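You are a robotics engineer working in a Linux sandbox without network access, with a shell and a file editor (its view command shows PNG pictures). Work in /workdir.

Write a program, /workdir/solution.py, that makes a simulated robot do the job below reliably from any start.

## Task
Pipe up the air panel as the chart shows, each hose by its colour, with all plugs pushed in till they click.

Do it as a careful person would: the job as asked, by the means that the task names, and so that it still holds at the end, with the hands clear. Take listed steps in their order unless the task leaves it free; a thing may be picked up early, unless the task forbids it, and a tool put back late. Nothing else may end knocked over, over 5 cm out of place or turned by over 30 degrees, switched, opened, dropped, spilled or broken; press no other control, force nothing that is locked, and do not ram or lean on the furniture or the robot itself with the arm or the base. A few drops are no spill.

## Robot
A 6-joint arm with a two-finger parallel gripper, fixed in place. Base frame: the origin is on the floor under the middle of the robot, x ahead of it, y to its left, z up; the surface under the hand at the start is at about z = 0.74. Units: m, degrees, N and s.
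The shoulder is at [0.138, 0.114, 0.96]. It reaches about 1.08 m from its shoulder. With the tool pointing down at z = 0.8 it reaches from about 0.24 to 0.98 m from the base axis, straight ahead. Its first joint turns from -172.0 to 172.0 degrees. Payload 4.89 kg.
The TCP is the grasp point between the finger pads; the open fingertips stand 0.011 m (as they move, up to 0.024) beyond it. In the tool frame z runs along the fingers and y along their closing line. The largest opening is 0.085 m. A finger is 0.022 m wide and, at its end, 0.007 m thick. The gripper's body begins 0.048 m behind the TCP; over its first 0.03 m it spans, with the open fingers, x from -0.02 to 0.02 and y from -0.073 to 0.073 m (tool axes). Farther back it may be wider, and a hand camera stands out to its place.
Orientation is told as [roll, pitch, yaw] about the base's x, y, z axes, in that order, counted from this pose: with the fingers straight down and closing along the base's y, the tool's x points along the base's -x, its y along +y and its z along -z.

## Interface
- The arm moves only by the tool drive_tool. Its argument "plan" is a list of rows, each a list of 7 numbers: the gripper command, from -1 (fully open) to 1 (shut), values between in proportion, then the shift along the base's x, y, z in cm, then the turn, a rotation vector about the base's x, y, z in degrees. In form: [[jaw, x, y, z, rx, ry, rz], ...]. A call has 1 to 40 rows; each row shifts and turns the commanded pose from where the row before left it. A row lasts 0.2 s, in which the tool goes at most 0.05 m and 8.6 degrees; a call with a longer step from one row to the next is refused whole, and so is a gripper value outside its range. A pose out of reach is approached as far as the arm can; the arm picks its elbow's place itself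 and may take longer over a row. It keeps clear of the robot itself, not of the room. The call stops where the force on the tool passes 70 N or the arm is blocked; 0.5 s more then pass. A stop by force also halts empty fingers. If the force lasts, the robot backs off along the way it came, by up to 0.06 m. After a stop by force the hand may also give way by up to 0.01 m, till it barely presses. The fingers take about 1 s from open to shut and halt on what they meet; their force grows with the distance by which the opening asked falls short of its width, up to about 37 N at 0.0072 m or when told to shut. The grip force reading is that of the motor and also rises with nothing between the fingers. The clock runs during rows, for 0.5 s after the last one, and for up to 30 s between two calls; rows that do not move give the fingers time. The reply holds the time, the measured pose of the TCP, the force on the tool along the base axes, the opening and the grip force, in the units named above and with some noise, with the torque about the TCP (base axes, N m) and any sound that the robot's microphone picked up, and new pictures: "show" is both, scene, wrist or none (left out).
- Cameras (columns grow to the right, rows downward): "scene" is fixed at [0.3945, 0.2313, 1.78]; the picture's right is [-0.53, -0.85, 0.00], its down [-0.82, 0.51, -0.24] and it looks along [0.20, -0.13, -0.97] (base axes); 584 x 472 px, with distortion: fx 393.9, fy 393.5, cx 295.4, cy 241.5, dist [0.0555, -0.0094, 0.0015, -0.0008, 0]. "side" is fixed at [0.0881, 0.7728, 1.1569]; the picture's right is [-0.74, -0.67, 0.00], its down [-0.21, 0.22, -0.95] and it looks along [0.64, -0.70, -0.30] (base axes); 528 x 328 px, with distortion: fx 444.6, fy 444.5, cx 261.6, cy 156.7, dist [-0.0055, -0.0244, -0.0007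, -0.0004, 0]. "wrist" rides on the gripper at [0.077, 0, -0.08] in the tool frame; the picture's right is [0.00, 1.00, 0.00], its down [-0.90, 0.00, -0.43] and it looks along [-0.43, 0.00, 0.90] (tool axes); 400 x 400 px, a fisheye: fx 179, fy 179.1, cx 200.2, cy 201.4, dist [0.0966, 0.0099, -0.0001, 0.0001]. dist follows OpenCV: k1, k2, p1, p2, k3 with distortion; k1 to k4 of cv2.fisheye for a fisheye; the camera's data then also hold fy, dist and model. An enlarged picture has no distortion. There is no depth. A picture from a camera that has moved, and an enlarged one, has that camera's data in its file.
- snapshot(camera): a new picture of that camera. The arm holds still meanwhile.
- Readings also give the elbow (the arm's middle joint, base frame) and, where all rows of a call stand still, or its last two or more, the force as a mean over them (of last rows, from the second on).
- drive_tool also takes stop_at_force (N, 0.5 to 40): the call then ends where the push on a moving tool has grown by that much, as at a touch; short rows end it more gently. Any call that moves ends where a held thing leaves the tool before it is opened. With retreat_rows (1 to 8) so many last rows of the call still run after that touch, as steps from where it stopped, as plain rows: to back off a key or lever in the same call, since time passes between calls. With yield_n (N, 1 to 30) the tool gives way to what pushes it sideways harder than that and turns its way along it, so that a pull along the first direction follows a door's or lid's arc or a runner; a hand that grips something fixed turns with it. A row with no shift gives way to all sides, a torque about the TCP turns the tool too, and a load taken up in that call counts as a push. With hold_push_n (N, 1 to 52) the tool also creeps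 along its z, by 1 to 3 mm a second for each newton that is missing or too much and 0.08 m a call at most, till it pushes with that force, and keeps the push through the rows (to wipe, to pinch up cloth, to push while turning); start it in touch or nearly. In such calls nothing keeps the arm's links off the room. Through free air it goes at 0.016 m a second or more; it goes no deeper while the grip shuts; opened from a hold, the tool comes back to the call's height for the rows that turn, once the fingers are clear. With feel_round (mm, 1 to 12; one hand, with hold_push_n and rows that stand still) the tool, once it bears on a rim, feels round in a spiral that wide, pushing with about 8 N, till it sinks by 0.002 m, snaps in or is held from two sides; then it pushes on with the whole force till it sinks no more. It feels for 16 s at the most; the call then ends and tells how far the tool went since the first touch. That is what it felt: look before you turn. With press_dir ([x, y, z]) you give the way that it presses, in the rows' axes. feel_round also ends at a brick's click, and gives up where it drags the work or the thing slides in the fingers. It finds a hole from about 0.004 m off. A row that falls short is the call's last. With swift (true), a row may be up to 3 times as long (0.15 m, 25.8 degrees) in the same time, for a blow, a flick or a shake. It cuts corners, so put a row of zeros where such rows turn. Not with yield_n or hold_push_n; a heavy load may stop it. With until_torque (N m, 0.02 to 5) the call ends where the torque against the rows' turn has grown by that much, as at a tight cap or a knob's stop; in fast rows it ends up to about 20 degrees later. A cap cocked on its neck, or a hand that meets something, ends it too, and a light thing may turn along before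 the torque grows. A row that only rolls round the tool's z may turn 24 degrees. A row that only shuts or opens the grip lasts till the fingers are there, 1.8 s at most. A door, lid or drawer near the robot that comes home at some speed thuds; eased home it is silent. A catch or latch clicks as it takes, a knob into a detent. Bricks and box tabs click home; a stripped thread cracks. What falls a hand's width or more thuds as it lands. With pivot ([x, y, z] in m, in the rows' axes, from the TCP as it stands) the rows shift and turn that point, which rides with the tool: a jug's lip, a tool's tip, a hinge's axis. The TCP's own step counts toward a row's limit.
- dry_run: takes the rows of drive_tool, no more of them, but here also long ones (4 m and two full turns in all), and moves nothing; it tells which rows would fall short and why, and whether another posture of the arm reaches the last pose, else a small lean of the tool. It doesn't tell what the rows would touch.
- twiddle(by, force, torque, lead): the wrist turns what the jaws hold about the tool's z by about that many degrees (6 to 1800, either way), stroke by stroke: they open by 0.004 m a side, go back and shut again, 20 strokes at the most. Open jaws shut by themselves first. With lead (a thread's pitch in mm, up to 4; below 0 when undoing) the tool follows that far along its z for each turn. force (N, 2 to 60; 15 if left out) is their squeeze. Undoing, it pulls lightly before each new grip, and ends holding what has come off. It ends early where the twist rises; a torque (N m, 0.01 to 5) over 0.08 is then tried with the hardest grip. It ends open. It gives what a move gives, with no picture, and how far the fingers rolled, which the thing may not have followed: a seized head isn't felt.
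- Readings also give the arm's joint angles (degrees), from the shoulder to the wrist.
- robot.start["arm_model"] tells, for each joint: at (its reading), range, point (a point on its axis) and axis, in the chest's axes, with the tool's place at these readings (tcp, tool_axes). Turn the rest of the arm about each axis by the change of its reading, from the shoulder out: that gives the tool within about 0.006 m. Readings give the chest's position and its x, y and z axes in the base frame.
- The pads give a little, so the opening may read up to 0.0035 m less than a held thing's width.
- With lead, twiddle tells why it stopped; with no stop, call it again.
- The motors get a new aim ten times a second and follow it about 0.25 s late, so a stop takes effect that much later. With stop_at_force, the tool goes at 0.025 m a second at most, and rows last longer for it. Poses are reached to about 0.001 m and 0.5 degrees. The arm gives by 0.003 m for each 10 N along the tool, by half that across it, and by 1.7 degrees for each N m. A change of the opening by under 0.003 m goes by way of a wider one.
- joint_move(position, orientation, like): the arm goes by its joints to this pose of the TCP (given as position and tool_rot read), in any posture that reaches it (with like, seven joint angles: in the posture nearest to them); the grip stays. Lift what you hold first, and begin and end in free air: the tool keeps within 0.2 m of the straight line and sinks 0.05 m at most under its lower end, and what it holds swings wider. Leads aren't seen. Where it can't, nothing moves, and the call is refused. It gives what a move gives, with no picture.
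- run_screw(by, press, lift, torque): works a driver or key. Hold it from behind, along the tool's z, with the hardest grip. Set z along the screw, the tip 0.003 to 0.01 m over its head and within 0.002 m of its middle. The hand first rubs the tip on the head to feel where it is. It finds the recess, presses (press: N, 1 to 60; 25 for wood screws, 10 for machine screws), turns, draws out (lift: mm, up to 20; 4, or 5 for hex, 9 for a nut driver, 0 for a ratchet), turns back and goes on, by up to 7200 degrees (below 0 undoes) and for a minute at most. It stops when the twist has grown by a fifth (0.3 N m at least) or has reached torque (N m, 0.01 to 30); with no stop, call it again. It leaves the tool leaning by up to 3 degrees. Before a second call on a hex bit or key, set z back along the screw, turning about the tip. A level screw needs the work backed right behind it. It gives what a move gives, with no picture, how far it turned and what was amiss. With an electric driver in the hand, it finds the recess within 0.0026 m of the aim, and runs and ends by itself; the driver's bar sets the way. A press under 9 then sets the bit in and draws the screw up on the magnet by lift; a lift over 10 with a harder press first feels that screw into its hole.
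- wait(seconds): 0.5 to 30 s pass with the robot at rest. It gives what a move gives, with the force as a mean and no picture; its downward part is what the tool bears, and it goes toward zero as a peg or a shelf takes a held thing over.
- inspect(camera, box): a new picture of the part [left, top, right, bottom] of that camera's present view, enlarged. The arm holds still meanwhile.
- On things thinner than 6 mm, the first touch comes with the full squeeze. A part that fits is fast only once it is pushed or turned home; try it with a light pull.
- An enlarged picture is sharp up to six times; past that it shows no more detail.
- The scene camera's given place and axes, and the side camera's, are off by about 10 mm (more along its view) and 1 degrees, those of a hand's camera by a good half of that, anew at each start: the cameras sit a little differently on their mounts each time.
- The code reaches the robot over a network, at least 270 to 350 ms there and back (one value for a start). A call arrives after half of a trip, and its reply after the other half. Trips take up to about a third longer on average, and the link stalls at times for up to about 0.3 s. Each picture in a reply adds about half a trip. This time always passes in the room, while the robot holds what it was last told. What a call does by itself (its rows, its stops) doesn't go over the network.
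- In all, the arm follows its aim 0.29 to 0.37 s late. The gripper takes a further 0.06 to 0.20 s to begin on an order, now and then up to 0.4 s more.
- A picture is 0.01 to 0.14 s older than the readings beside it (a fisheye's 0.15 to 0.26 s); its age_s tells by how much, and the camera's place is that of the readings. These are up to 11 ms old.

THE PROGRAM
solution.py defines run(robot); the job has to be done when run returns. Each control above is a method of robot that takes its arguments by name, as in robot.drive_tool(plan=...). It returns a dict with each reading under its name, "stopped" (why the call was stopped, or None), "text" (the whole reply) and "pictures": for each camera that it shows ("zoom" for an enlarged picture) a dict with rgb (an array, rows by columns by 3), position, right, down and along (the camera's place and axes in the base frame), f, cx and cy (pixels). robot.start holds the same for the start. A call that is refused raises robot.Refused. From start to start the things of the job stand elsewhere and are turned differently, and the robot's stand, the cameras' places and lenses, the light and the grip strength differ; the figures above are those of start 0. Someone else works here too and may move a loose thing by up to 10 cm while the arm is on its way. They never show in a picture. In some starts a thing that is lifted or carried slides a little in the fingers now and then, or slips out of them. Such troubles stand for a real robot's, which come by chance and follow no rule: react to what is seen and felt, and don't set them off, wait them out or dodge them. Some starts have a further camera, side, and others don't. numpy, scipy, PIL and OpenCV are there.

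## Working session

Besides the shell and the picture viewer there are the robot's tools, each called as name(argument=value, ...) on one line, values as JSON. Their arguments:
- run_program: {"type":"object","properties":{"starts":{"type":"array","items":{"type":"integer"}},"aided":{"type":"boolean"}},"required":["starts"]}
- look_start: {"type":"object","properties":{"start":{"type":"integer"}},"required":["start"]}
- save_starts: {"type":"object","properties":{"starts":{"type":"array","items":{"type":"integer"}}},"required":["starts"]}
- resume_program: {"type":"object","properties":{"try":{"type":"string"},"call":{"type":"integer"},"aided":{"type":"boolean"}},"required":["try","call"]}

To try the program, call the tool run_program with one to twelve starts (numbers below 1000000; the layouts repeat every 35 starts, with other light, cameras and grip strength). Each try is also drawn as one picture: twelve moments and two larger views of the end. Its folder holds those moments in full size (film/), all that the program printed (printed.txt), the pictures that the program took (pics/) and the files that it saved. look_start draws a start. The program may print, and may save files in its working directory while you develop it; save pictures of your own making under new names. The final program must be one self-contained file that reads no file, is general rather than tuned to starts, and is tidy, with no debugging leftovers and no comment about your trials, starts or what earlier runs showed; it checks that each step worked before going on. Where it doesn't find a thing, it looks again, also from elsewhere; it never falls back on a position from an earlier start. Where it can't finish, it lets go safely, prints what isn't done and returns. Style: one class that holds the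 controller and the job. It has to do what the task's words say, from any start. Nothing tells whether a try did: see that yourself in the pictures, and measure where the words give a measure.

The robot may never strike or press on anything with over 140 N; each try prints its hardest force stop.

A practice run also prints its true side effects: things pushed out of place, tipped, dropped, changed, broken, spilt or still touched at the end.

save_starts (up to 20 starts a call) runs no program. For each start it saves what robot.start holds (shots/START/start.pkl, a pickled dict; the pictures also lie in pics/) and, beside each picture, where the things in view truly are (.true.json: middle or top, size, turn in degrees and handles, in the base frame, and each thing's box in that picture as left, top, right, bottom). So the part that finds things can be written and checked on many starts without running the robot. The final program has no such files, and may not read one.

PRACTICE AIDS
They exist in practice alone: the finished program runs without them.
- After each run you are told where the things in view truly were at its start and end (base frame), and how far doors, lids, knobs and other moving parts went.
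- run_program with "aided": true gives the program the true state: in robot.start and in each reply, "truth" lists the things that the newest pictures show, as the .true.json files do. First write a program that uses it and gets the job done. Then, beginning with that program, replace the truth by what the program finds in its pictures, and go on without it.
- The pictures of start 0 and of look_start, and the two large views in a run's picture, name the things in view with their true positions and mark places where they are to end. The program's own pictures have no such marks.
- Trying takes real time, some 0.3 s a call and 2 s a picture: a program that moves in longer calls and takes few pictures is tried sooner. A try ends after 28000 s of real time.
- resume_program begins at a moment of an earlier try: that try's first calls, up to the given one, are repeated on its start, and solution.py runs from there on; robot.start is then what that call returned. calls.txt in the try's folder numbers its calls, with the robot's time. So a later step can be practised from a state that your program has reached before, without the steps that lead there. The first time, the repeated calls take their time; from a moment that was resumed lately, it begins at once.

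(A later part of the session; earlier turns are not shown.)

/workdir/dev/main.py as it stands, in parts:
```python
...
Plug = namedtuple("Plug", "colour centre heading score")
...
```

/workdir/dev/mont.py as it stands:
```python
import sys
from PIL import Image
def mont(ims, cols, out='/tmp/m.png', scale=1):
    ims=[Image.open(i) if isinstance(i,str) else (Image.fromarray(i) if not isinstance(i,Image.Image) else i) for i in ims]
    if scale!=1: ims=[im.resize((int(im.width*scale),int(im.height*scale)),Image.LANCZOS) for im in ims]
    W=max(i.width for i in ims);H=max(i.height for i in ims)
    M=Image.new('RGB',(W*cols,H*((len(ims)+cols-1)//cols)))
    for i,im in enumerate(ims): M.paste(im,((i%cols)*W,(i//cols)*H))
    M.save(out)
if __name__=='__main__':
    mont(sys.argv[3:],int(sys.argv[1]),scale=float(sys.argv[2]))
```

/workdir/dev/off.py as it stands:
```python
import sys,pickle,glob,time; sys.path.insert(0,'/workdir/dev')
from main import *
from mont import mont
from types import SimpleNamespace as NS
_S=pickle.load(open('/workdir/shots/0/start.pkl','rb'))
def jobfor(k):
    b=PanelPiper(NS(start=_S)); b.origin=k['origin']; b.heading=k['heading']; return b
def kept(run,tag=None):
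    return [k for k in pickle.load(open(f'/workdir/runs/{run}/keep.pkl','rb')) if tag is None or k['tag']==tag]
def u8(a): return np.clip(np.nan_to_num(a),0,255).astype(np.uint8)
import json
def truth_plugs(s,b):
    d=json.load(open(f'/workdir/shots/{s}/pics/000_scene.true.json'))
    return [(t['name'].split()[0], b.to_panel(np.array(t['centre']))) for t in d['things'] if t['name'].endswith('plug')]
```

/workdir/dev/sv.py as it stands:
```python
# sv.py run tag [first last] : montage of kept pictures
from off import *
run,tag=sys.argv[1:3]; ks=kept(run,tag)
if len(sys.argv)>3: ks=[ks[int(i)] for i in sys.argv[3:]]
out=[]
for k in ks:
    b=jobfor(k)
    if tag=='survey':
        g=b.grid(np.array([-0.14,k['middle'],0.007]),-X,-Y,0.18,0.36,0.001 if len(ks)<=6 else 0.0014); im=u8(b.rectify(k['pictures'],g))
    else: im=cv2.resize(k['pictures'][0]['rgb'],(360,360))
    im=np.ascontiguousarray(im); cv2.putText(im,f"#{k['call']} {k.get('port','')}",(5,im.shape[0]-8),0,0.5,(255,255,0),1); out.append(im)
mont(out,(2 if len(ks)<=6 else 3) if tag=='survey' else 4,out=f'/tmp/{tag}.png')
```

```bash
cd /workdir/dev; cat > lg.sh <<'E'
#!/bin/bash
# compact log: decisions + calls that stopped / heard
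grep -vE "^   #[0-9]+ (inspect|t.* e[0-9.]+ $)" /workdir/runs/$1/log.txt | sed -e 's/np.float64(\([^)]*\))/\1/g' -e 's/Plug(colour=//; s/centre=array//; s/, score=.*)//' -e 's/the force on the tool changed by as much.*/force/' -e 's/\(\.[0-9]\{4\}\)[0-9]*/\1/g' | cut -c1-${2:-190}
E
chmod +x lg.sh; ./lg.sh 011_start13 | grep -v "^ways" | head -90; python3 sv.py 011_start13 survey 0 1 2 3 4 5 12 13 14 15 16 17
```

```text
calib [2, 6, 3, 0, 4, 4, 4, 4] 0.41 [-1.1  0.1 -4.2  5.4  0.8 -4.1] [0.787  0.2742 0.7406] -0.05
black [([-0.074, 0.05], -88.0, 0.95), ([-0.193, 0.073], -64.0, 0.94), ([-0.243, 0.048], -62.0, 0.93), ([-0.017, 0.052], -84.0, 0.85)]
red [([-0.064, -0.097], -90.0, 0.99)]
--> 'black', ([-0.017,  0.052,  0.007]), heading=-84.0 STOP OUT
hover [ 0.    -0.001  0.   ] -2.0 0.85
grip Grip(shift=-0.002, depth=9.1960e-05, pitch=0, roll=25)
   #38 t66.9 n6 p[0.745, 0.3278, 0.8007] r[24.8, 0.1, -85.9] F[-0.7, 0.4, 1.5] o0.0 e93.2 ['stopped in row 4: the held thing left the tool; the commanded pose is now the measured one']
black [([-0.084, 0.048], -88.0, 0.94), ([-0.192, 0.072], -64.0, 0.92), ([-0.243, 0.048], -68.0, 0.91), ([-0.012, 0.054], -82.0, 0.83)]
red [([-0.064, -0.097], -92.0, 0.99)]
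--> 'black', ([-0.192,  0.072,  0.007]), heading=-64.0 STOP OUT
hover [-0.002 -0.001  0.   ] 0.0 0.86
grip Grip(shift=-0.002, depth=0.006, pitch=0, roll=0)
   #57 t103.1 n18 p[0.7658, 0.5199, 0.7996] r[0.2, 0.2, -0.2] F[-0.5, -0.6, -0.6] o0.0135 e38.7 ['heard: snap', "stopped in row 16: force
black [([-0.238, 0.029], -76.0, 0.94), ([-0.084, 0.048], -88.0, 0.93), ([-0.012, 0.054], -82.0, 0.86)]
red [([-0.064, -0.097], -92.0, 0.99)]
--> 'black', ([-0.012,  0.054,  0.007]), heading=-82.0 STOP IN
black [([-0.084, 0.048], -88.0, 0.94), ([-0.238, 0.03], -76.0, 0.94), ([-0.012, 0.054], -82.0, 0.83)]
red [([-0.064, -0.097], -92.0, 0.99)]
--> 'red', ([-0.064, -0.097,  0.007]), heading=-92.0 P
hover [0. 0. 0.] 2.0 1.0
grip Grip(shift=-0.002, depth=0.006, pitch=0, roll=0)
   #82 t148.9 n18 p[0.7681, 0.275, 0.8001] r[0.2, 0.6, -0.1] F[-0.4, 0.1, 0.2] o0.014 e73.4 ['heard: snap', "stopped in row 17: force
black [([-0.238, 0.03], -76.0, 0.94), ([-0.012, 0.054], -82.0, 0.84), ([-0.085, 0.051], -90.0, 0.61)]
--> 'black', ([-0.238,  0.03 ,  0.007]), heading=-76.0 2
hover [-0.002 -0.003  0.   ] -2.0 0.85
grip Grip(shift=-0.002, depth=0.006, pitch=0, roll=0)
   #102 t186.8 n18 p[0.7672, 0.1911, 0.8002] r[0.0, 0.9, 0.0] F[-0.6, 0.5, 0.1] o0.0137 e79.3 ['heard: snap', "stopped in row 17: force
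black [([-0.012, 0.054], -82.0, 0.83), ([-0.085, 0.05], -90.0, 0.63)]
--> 'black', ([-0.012,  0.054,  0.007]), heading=-82.0 STOP IN
black [([-0.012, 0.053], -82.0, 0.83), ([-0.086, 0.05], -92.0, 0.64)]
--> 'black', ([-0.086,  0.05 ,  0.007]), heading=-92.0 1
hover [0.001 0.    0.   ] 6.0 0.65
grip Grip(shift=-0.016, depth=0.0024, pitch=0, roll=0)
black [([-0.083, 0.047], -90.0, 0.97), ([-0.012, 0.054], -82.0, 0.87)]
--> 'black', ([-0.012,  0.054,  0.007]), heading=-82.0 STOP IN
black [([-0.083, 0.047], -90.0, 0.95), ([-0.012, 0.054], -82.0, 0.84)]
--> 'black', ([-0.083,  0.047,  0.007]), heading=-90.0 1
hover [-0.001 -0.002  0.   ] 0.0 0.94
grip Grip(shift=-0.016, depth=0.0024, pitch=0, roll=0)
lay down [-0.19       -0.0086  0.0075    ]
black [([-0.18, -0.031], -56.0, 0.96)]
black [([-0.18, -0.031], -56.0, 0.96)]
black [([-0.18, -0.031], -56.0, 0.96)]
blue [([-0.099, -0.197], 76.0, 1.0), ([-0.25, -0.32], 104.0, 1.0), ([-0.197, -0.303], 108.0, 0.99), ([-0.045, -0.213], 76.0, 0.99)]
white [([-0.164, -0.176], 52.0, 0.78), ([-0.209, -0.142], 52.0, 0.72)]
--> 'blue', ([-0.045, -0.213,  0.007]), heading=76.0 LIFT DOWN
hover [-0.001  0.     0.   ] -2.0 1.0
grip Grip(shift=-0.002, depth=0.0036, pitch=0, roll=-10)
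   #175 t308.8 n18 p[0.7595, -0.1947, 0.8033] r[0.0, 0.5, -0.2] F[-0.9, 0.0, -1.7] o0.0137 e81.0 ["stopped in row 13: force
   #178 t315.4 n18 p[0.7686, -0.1951, 0.7989] r[0.3, 0.2, -0.1] F[-0.1, -0.2, 0.3] o0.0137 e79.3 ['heard: snap', "stopped in row 17: force
blue [([-0.269, -0.307], 64.0, 1.0), ([-0.231, -0.329], 50.0, 1.0), ([-0.117, -0.288], 48.0, 0.99)]
white [([-0.209, -0.142], 52.0, 0.78), ([-0.164, -0.176], 52.0, 0.76)]
--> 'blue', ([-0.231, -0.329,  0.007]), heading=50.0 LIFT UP
hover [0.    0.001 0.   ] 0.0 1.0
grip Grip(shift=-0.002, depth=0.006, pitch=0, roll=0)
   #195 t344.8 n11 p[0.7297, -0.0895, 0.8054] r[0.1, 0.4, 0.5] F[0.0, 0.0, -0.6] o0.0139 e91.5 ['heard: thud']
   #198 t351.5 n18 p[0.7684, -0.0901, 0.7984] r[0.0, 1.2, 0.3] F[-0.9, -0.2, -1.2] o0.0139 e83.1 ['heard: snap', "stopped in row 17: force
blue [([-0.117, -0.288], 46.0, 1.0)]
white [([-0.164, -0.176], 52.0, 0.79), ([-0.209, -0.142], 52.0, 0.74)]
--> 'white', ([-0.164, -0.176,  0.007]), heading=52.0 VAC
hover [ 0.    -0.001  0.   ] 0.0 0.83
grip Grip(shift=-0.002, depth=0.006, pitch=0, roll=0)
   #218 t385.5 n18 p[0.7672, -0.0147, 0.7982] r[-0.4, 0.8, -0.1] F[-0.4, -0.9, -1.1] o0.0139 e84.9 ['heard: snap', "stopped in row 17: force
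blue [([-0.116, -0.286], 44.0, 0.77)]
white [([-0.191, -0.145], 106.0, 0.81)]
--> 'white', ([-0.191, -0.145,  0.007]), heading=106.0 4
hover [ 0.    -0.002  0.   ] 0.0 0.81
grip Grip(shift=-0.002, depth=0.006, pitch=0, roll=0)
   #238 t421.6 n18 p[0.7692, 0.1064, 0.8004] r[0.3, 1.0, 0.4] F[0.7, 0.4, -0.1] o0.0139 e82.5 ['heard: snap', "stopped in row 17: force
blue [([-0.117, -0.288], 46.0, 1.0)]
blue [([-0.117, -0.288], 46.0, 1.0)]
blue [([-0.117, -0.288], 46.0, 1.0)]
blue [([-0.117, -0.288], 46.0, 1.0)]
blue [([-0.117, -0.288], 46.0, 1.0)]
blue [([-0.117, -0.288], 46.0, 1.0)]
blue [([-0.117, -0.288], 46.0, 1.0)]
blue [([-0.117, -0.288], 46.0, 1.0)]
Not done: STOP IN, 1, 5, 3.
```

View /tmp/survey.png

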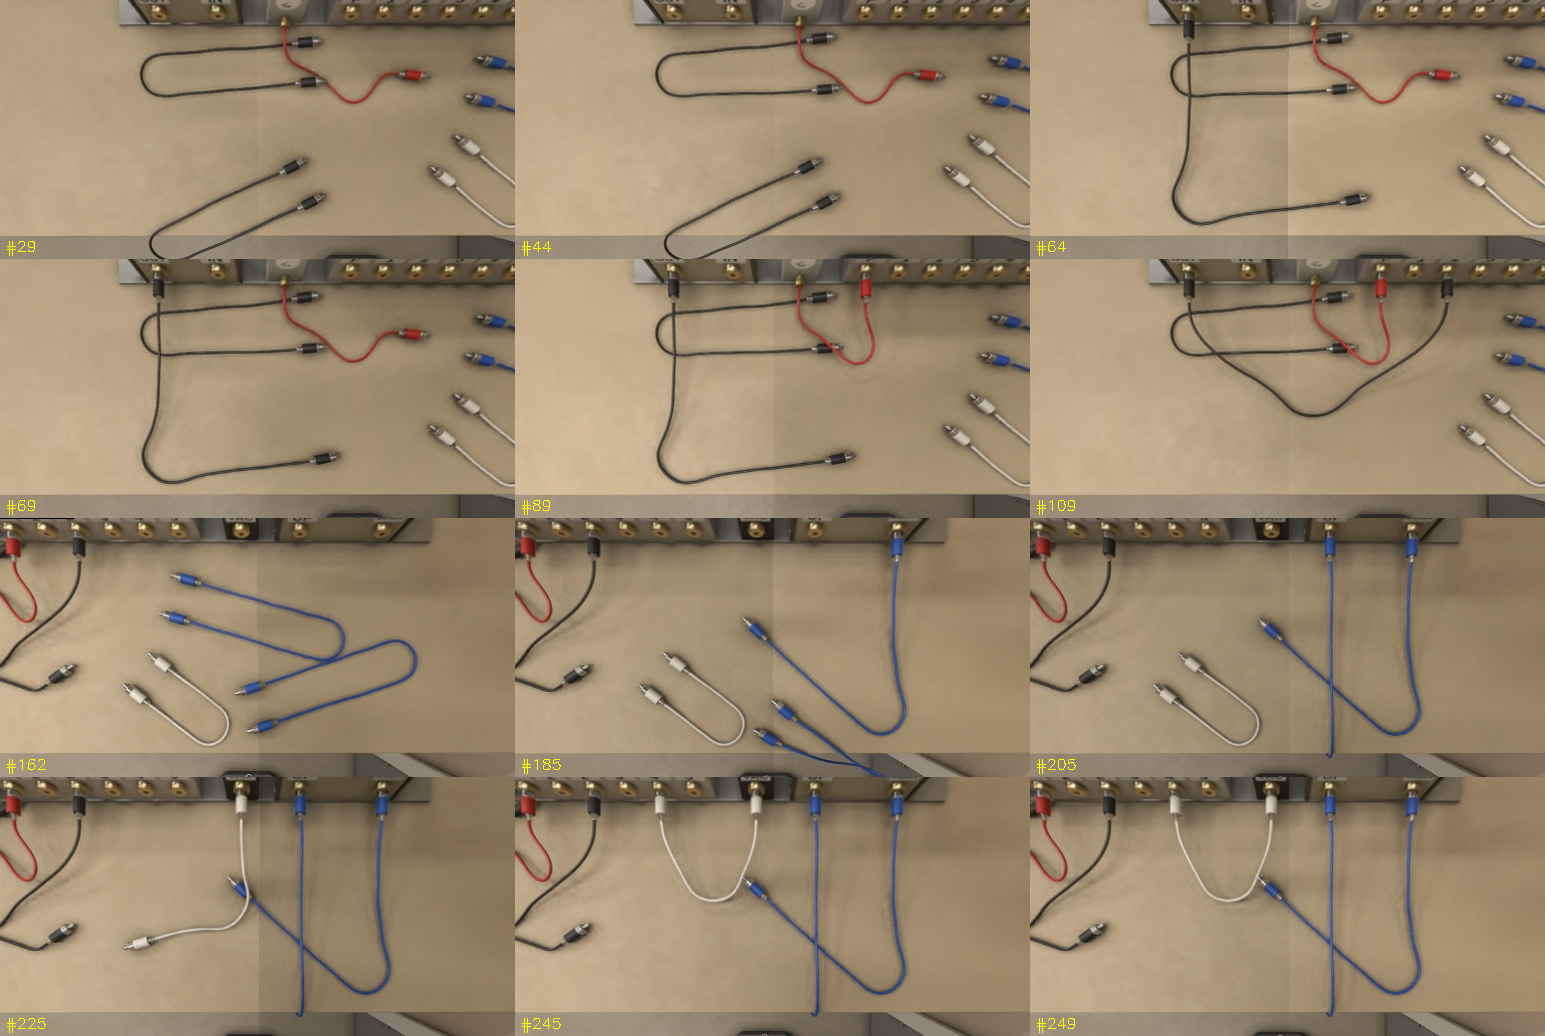

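```bash
cd /workdir/dev; for s in 31 8; do ./lg.sh 011_start$s 150 | grep -v "^ways" | grep -v "heard: snap" | head -42; echo; done; python3 sv.py 011_start31 survey 0 1 2 3 4 5; mv /tmp/survey.png /tmp/s1.png;  python3 sv.py 011_start8 survey 0 1 2 3 4 5 6 7 11
```

```text
calib [2, 5, 4, 0, 4, 4, 4, 4] 0.31 [ 1.3 -2.5 -2.8 -0.5  5.2  6. ] [0.8871 0.3242 0.7402] -0.03
black [([-0.196, 0.092], -98.0, 0.96), ([-0.251, 0.101], -98.0, 0.95), ([-0.027, 0.135], -82.0, 0.82), ([-0.082, 0.125], -80.0, 0.79)]
red [([-0.081, -0.149], -98.0, 0.98)]
--> 'black', ([-0.027,  0.135,  0.007]), heading=-82.0 STOP OUT
   #30 dry_run would fall short: row 1 (row 1: joint 3 at its end (1 is at the shoulder); short by 0.196 m and 0.0 degrees; n
   #31 dry_run would fall short: row 1 (row 1: joint 3 at its end (1 is at the shoulder); short by 0.152 m and 9.0 degrees; n
   #32 dry_run would fall short: row 1 (row 1: joint 3 at its end (1 is at the shoulder); short by 0.067 m and 7.0 degrees; n
hover [ 0.    -0.002  0.   ] 0.0 0.86
grip Grip(shift=-0.002, depth=-0.0006, pitch=-10, roll=20)
lay down [-0.09        0.0751  0.0075    ]
   #43 t77.5 n15 p[0.7904, 0.3999, 0.7757] r[0.0, -10.1, -0.1] F[-0.7, 0.3, 0.2] o0.0137 e65.6 ["stopped in row 15: force
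black [([-0.196, 0.092], -98.0, 0.97), ([-0.251, 0.101], -98.0, 0.95), ([-0.094, 0.046], -66.0, 0.62)]
red [([-0.081, -0.15], -98.0, 0.98)]
--> 'red', ([-0.081, -0.15 ,  0.007]), heading=-98.0 P
hover [0.    0.001 0.   ] 4.0 0.99
grip Grip(shift=-0.002, depth=0.006, pitch=0, roll=0)
black [([-0.196, 0.092], -98.0, 0.96), ([-0.251, 0.101], -98.0, 0.96), ([-0.096, 0.053], -66.0, 0.61)]
black [([-0.196, 0.092], -98.0, 0.97), ([-0.251, 0.101], -98.0, 0.96), ([-0.096, 0.052], -66.0, 0.62)]
black [([-0.196, 0.092], -98.0, 0.96), ([-0.251, 0.101], -98.0, 0.96), ([-0.096, 0.052], -66.0, 0.62)]
black [([-0.196, 0.092], -98.0, 0.96), ([-0.251, 0.101], -98.0, 0.95), ([-0.096, 0.052], -66.0, 0.62)]
black [([-0.196, 0.092], -98.0, 0.97), ([-0.251, 0.101], -98.0, 0.95), ([-0.096, 0.052], -66.0, 0.63)]
black [([-0.196, 0.092], -98.0, 0.97), ([-0.251, 0.101], -98.0, 0.95), ([-0.096, 0.052], -66.0, 0.63)]
black [([-0.196, 0.092], -98.0, 0.97), ([-0.251, 0.101], -98.0, 0.95), ([-0.096, 0.052], -66.0, 0.63)]
black [([-0.196, 0.092], -98.0, 0.97), ([-0.251, 0.101], -98.0, 0.95), ([-0.096, 0.052], -66.0, 0.61)]
black [([-0.196, 0.092], -98.0, 0.96), ([-0.251, 0.101], -98.0, 0.95), ([-0.096, 0.052], -66.0, 0.62)]
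black [([-0.196, 0.092], -98.0, 0.97), ([-0.251, 0.101], -98.0, 0.95), ([-0.096, 0.052], -66.0, 0.63)]
blue [([-0.249, -0.346], 76.0, 1.0), ([-0.195, -0.362], 76.0, 1.0), ([-0.086, -0.346], 62.0, 1.0), ([-0.037, -0.372], 64.0, 0.99)]
white [([-0.109, -0.01], 72.0, 0.87), ([-0.162, 0.01], 72.0, 0.85)]
--> 'blue', ([-0.037, -0.372,  0.007]), heading=64.0 LIFT DOWN
hover [0.002 0.002 0.   ] 0.0 1.0
grip Grip(shift=-0.002, depth=0.0024, pitch=0, roll=-15)
blue [([-0.196, -0.362], 76.0, 1.0), ([-0.103, -0.376], 46.0, 0.99), ([-0.25, -0.343], 74.0, 0.99)]
white [([-0.163, 0.008], 72.0, 0.88), ([-0.109, -0.01], 70.0, 0.84)]
--> 'blue', ([-0.196, -0.362,  0.007]), heading=76.0 LIFT UP
hover [0.001 0.003 0.   ] -4.0 1.0
grip Grip(shift=-0.002, depth=0.006, pitch=0, roll=0)
blue [([-0.266, -0.29], 96.0, 1.0), ([-0.102, -0.374], 44.0, 0.99)]
white [([-0.109, -0.009], 70.0, 0.88), ([-0.163, 0.009], 72.0, 0.85)]
--> 'white', ([-0.109, -0.009,  0.007]), heading=70.0 VAC
hover [-0.001 -0.004  0.   ] 2.0 0.79
grip Grip(shift=-0.002, depth=0.006, pitch=0, roll=0)
blue [([-0.266, -0.29], 96.0, 1.0), ([-0.102, -0.375], 46.0, 0.99)]

calib [2, 6, 3, 1, 4, 4, 4, 4] 0.24 [-10.7   2.7  -4.1   1.5 -12.1  -2.9] [0.887  0.3259 0.7402] -0.04
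black [([-0.173, 0.075], -90.0, 0.99), ([-0.229, 0.068], -90.0, 0.96), ([-0.139, 0.15], -84.0, 0.88), ([-0.084, 0.133], -82.0, 0.81)]
red [([-0.127, -0.108], -90.0, 0.98)]
--> 'black', ([-0.084,  0.133,  0.007]), heading=-82.0 STOP OUT
   #30 dry_run would fall short: row 1 (row 1: joint 3 at its end (1 is at the shoulder); short by 0.193 m and 0.0 degrees; n
   #31 dry_run would fall short: row 1 (row 1: joint 3 at its end (1 is at the shoulder); short by 0.142 m and 8.0 degrees; n
   #32 dry_run would fall short: row 1 (row 1: joint 3 at its end (1 is at the shoulder); short by 0.067 m and 7.0 degrees; n
hover [ 0.    -0.001  0.   ] -6.0 0.89
grip Grip(shift=-0.002, depth=0.0041, pitch=-10, roll=0)
black [([-0.173, 0.077], -90.0, 0.98), ([-0.229, 0.068], -90.0, 0.94), ([-0.14, 0.162], -76.0, 0.84)]
red [([-0.127, -0.108], -90.0, 0.99)]
--> 'black', ([-0.173,  0.077,  0.007]), heading=-90.0 STOP IN
   #53 dry_run would fall short: row 1 (row 1: joint 3 at its end (1 is at the shoulder); short by 0.132 m and 0.0 degrees; n
   #54 dry_run would fall short: row 1 (row 1: joint 3 at its end (1 is at the shoulder); short by 0.049 m and 3.0 degrees; n
hover [ 0.001 -0.001  0.   ] -4.0 0.91
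grip Grip(shift=-0.002, depth=0.006, pitch=0, roll=0)
black [([-0.228, 0.052], -78.0, 0.92), ([-0.139, 0.157], -74.0, 0.82)]
red [([-0.127, -0.108], -90.0, 0.98)]
--> 'black', ([-0.228,  0.052,  0.007]), heading=-78.0 1
hover [ 0.    -0.001  0.   ] -4.0 0.88
grip Grip(shift=-0.002, depth=0.006, pitch=0, roll=0)
black [([-0.139, 0.159], -74.0, 0.76)]
red [([-0.126, -0.109], -90.0, 0.98)]
--> 'red', ([-0.126, -0.109,  0.007]), heading=-90.0 P
hover [0.    0.002 0.   ] 0.0 1.0
grip Grip(shift=-0.002, depth=0.0024, pitch=0, roll=0)
   #107 t186.9 n18 p[0.8601, 0.3252, 0.8034] r[0.1, 0.2, 0.0] F[-2.6, -3.0, 2.2] o0.0131 e43.6 ["stopped in row 12: force
   #110 t192.4 n18 p[0.8583, 0.3257, 0.7969] r[-0.1, 0.5, 0.1] F[-1.5, -0.1, -0.3] o0.0131 e43.9 ["stopped in row 12: force
   #113 t198.0 n18 p[0.8591, 0.3256, 0.8069] r[-0.2, -0.1, 0.1] F[-0.4, 0.6, 1.0] o0.0 e44.0 ["stopped in row 12: force
black [([-0.139, 0.159], -72.0, 0.74)]
red [([-0.011, -0.017], 12.0, 0.97)]
--> 'red', ([-0.011, -0.017,  0.007]), heading=12.0 P
black [([-0.14, 0.159], -70.0, 0.72)]
red [([-0.011, -0.017], 12.0, 0.96)]
--> 'red', ([-0.011, -0.017,  0.007]), heading=12.0 P
black [([-0.14, 0.158], -70.0, 0.73)]
red [([-0.011, -0.017], 12.0, 0.96)]
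--> 'black', ([-0.14 ,  0.158,  0.007]), heading=-70.0 2
hover [0. 0. 0.] -6.0 0.75
grip Grip(shift=-0.002, depth=0.006, pitch=0, roll=0)
   #140 t233.7 n14 p[0.8318, 0.2421, 0.8064] r[0.1, 0.3, -0.2] F[0.0, -0.2, 0.0] o0.014 e61.0 ['heard: pop']
red [([-0.022, -0.024], 24.0, 0.98)]
```

View /tmp/s1.png

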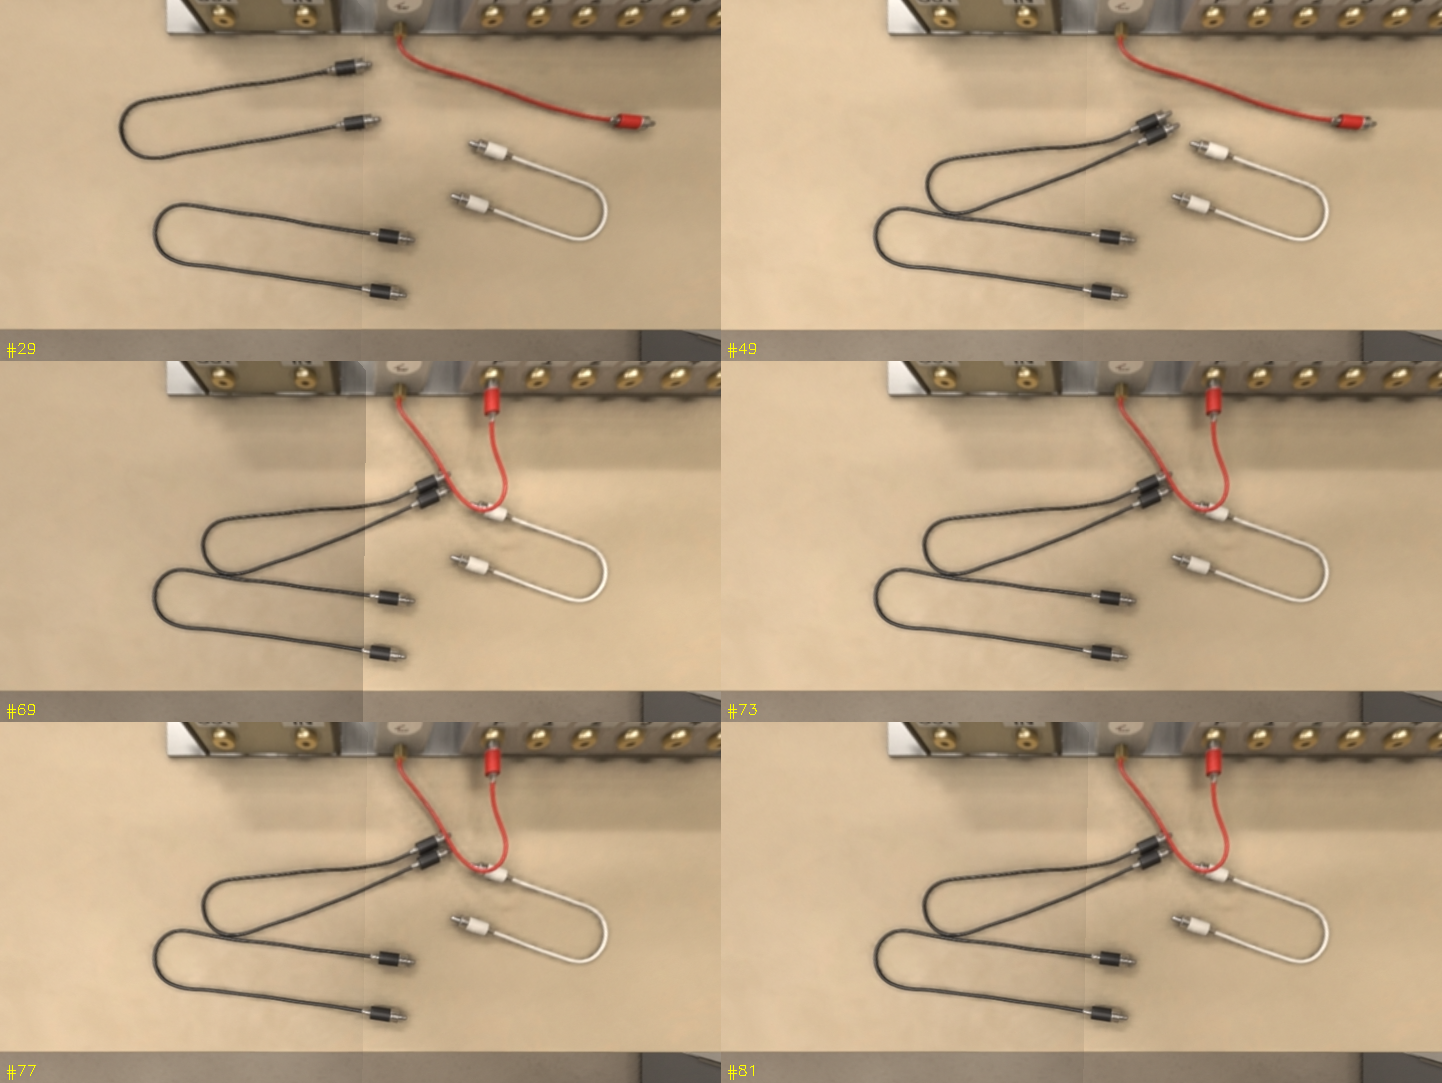

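View /tmp/survey.png

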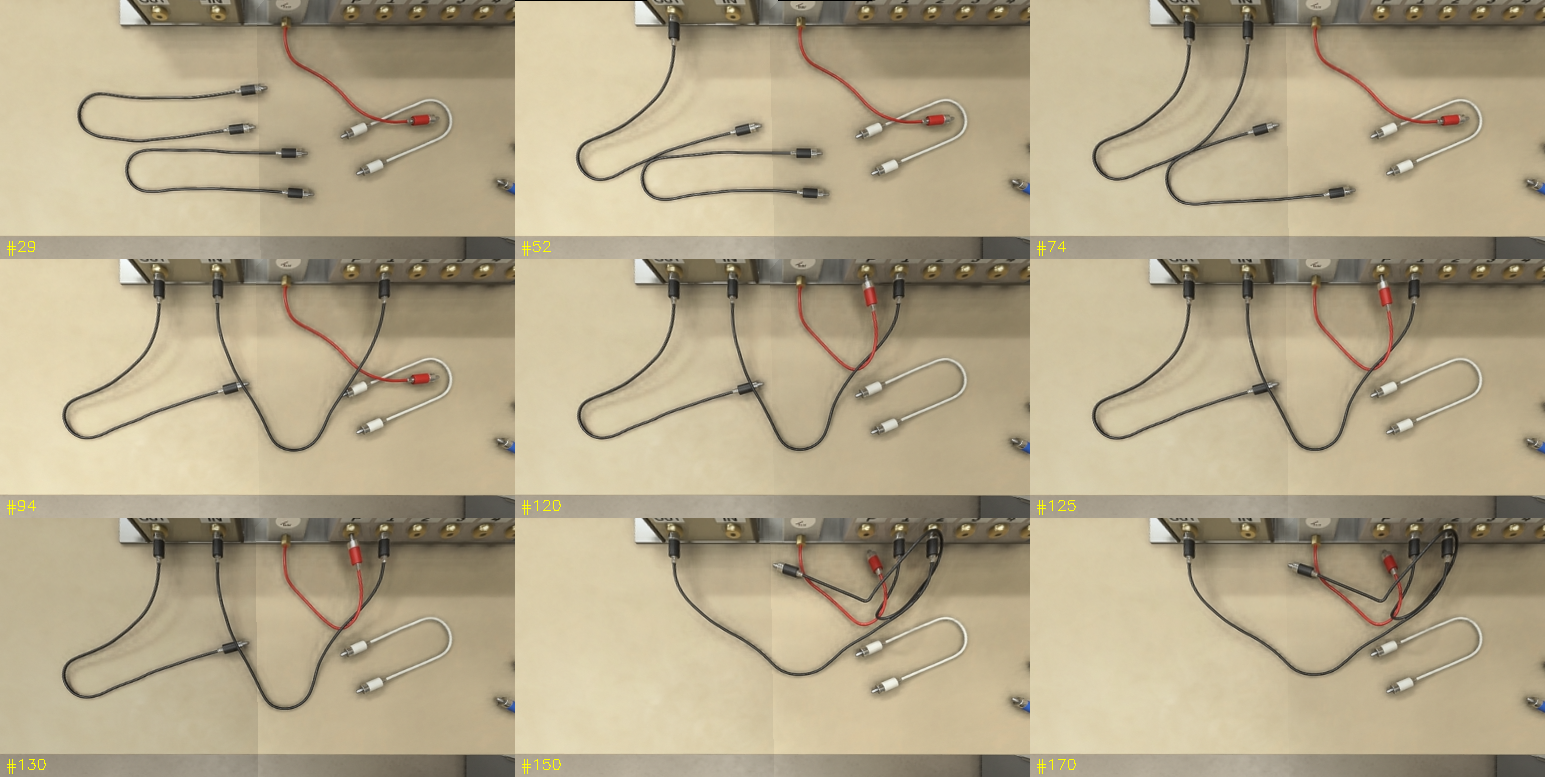

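```bash
cd /workdir/dev; for s in 25 29 0; do ./lg.sh 011_start$s 150 | grep -E "^   #.*(stopped|heard)|lay down|^grip" | grep -v "heard: snap" | grep -v "shift=-0.002, depth=0.006" | head -24; echo; done
cat > t17.py <<'E'
from off import *
out=[]
for run in ('011_start8','011_start13','011_start25','011_start29','011_start0'):
    ks=kept(run,'hand'); hv=kept(run,'hover')
    for i,k in enumerate(ks):
        if i+1<len(ks) and ks[i+1]['up']!=0 and k['up']==0 or (run=='011_start8' and k['port']=='2'):
            h=[x for x in hv if x['call']<k['call']][-1]
            for q in (h,k):
                im=cv2.resize(q['pictures'][0]['rgb'],(300,300)); cv2.putText(im,f"{run[9:]} #{q['call']} {q.get('port','')} {np.round(q.get('grip',[0,0])[1]*1e3,1)}",(5,292),0,0.5,(255,255,0),1); out.append(im)
mont(out,4)
E
python3 t17.py; python3 sv.py 011_start25 survey 0 1 2 3 4 5 6 7 8
```

```text
   #43 t70.9 n18 p[0.76, 0.5653, 0.7958] r[15.0, 0.0, 0.3] F[-2.0, -1.5, 0.2] o0.014 e45.1 ["stopped in row 13: force
   #46 t76.3 n18 p[0.7603, 0.5652, 0.7949] r[14.9, 0.1, -0.3] F[-3.4, -0.6, 0.0] o0.014 e45.1 ["stopped in row 13: force
grip Grip(shift=0.002, depth=0.0024, pitch=0, roll=0)
grip Grip(shift=0.008, depth=0.0024, pitch=0, roll=10)
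   #171 t266.5 n18 p[0.7562, -0.1458, 0.7983] r[0.0, -0.1, 0.5] F[-3.2, 1.0, 2.3] o0.0138 e84.8 ["stopped in row 10: force
   #174 t271.4 n18 p[0.7551, -0.1452, 0.7943] r[-0.2, 0.7, -0.2] F[-3.2, -0.8, 1.1] o0.0138 e84.5 ["stopped in row 10: force
grip Grip(shift=-0.002, depth=0.0024, pitch=0, roll=0)
grip Grip(shift=-0.006, depth=0.0024, pitch=0, roll=0)
grip Grip(shift=-0.011, depth=0.0024, pitch=0, roll=0)
lay down [-0.15       -0.0462  0.0075    ]
grip Grip(shift=-0.002, depth=0.0024, pitch=0, roll=0)

grip Grip(shift=-0.002, depth=0.0047, pitch=0, roll=5)
   #83 t153.7 n18 p[0.8204, 0.4457, 0.7991] r[-0.2, 0.3, -0.2] F[-1.0, 1.1, 0.2] o0.0136 e36.1 ["stopped in row 18: force
   #86 t160.0 n18 p[0.8135, 0.445, 0.7934] r[0.3, 0.0, -0.2] F[0.1, -0.9, -1.0] o0.0136 e40.1 ["stopped in row 15: force
lay down [-0.155     -0.0025  0.0075   ]
grip Grip(shift=-0.002, depth=0.0024, pitch=0, roll=0)

grip Grip(shift=-0.002, depth=0.0024, pitch=0, roll=0)
grip Grip(shift=-0.002, depth=0.0024, pitch=0, roll=15)
grip Grip(shift=-0.006, depth=0.006, pitch=0, roll=0)
grip Grip(shift=-0.002, depth=0.0047, pitch=0, roll=-5)
```

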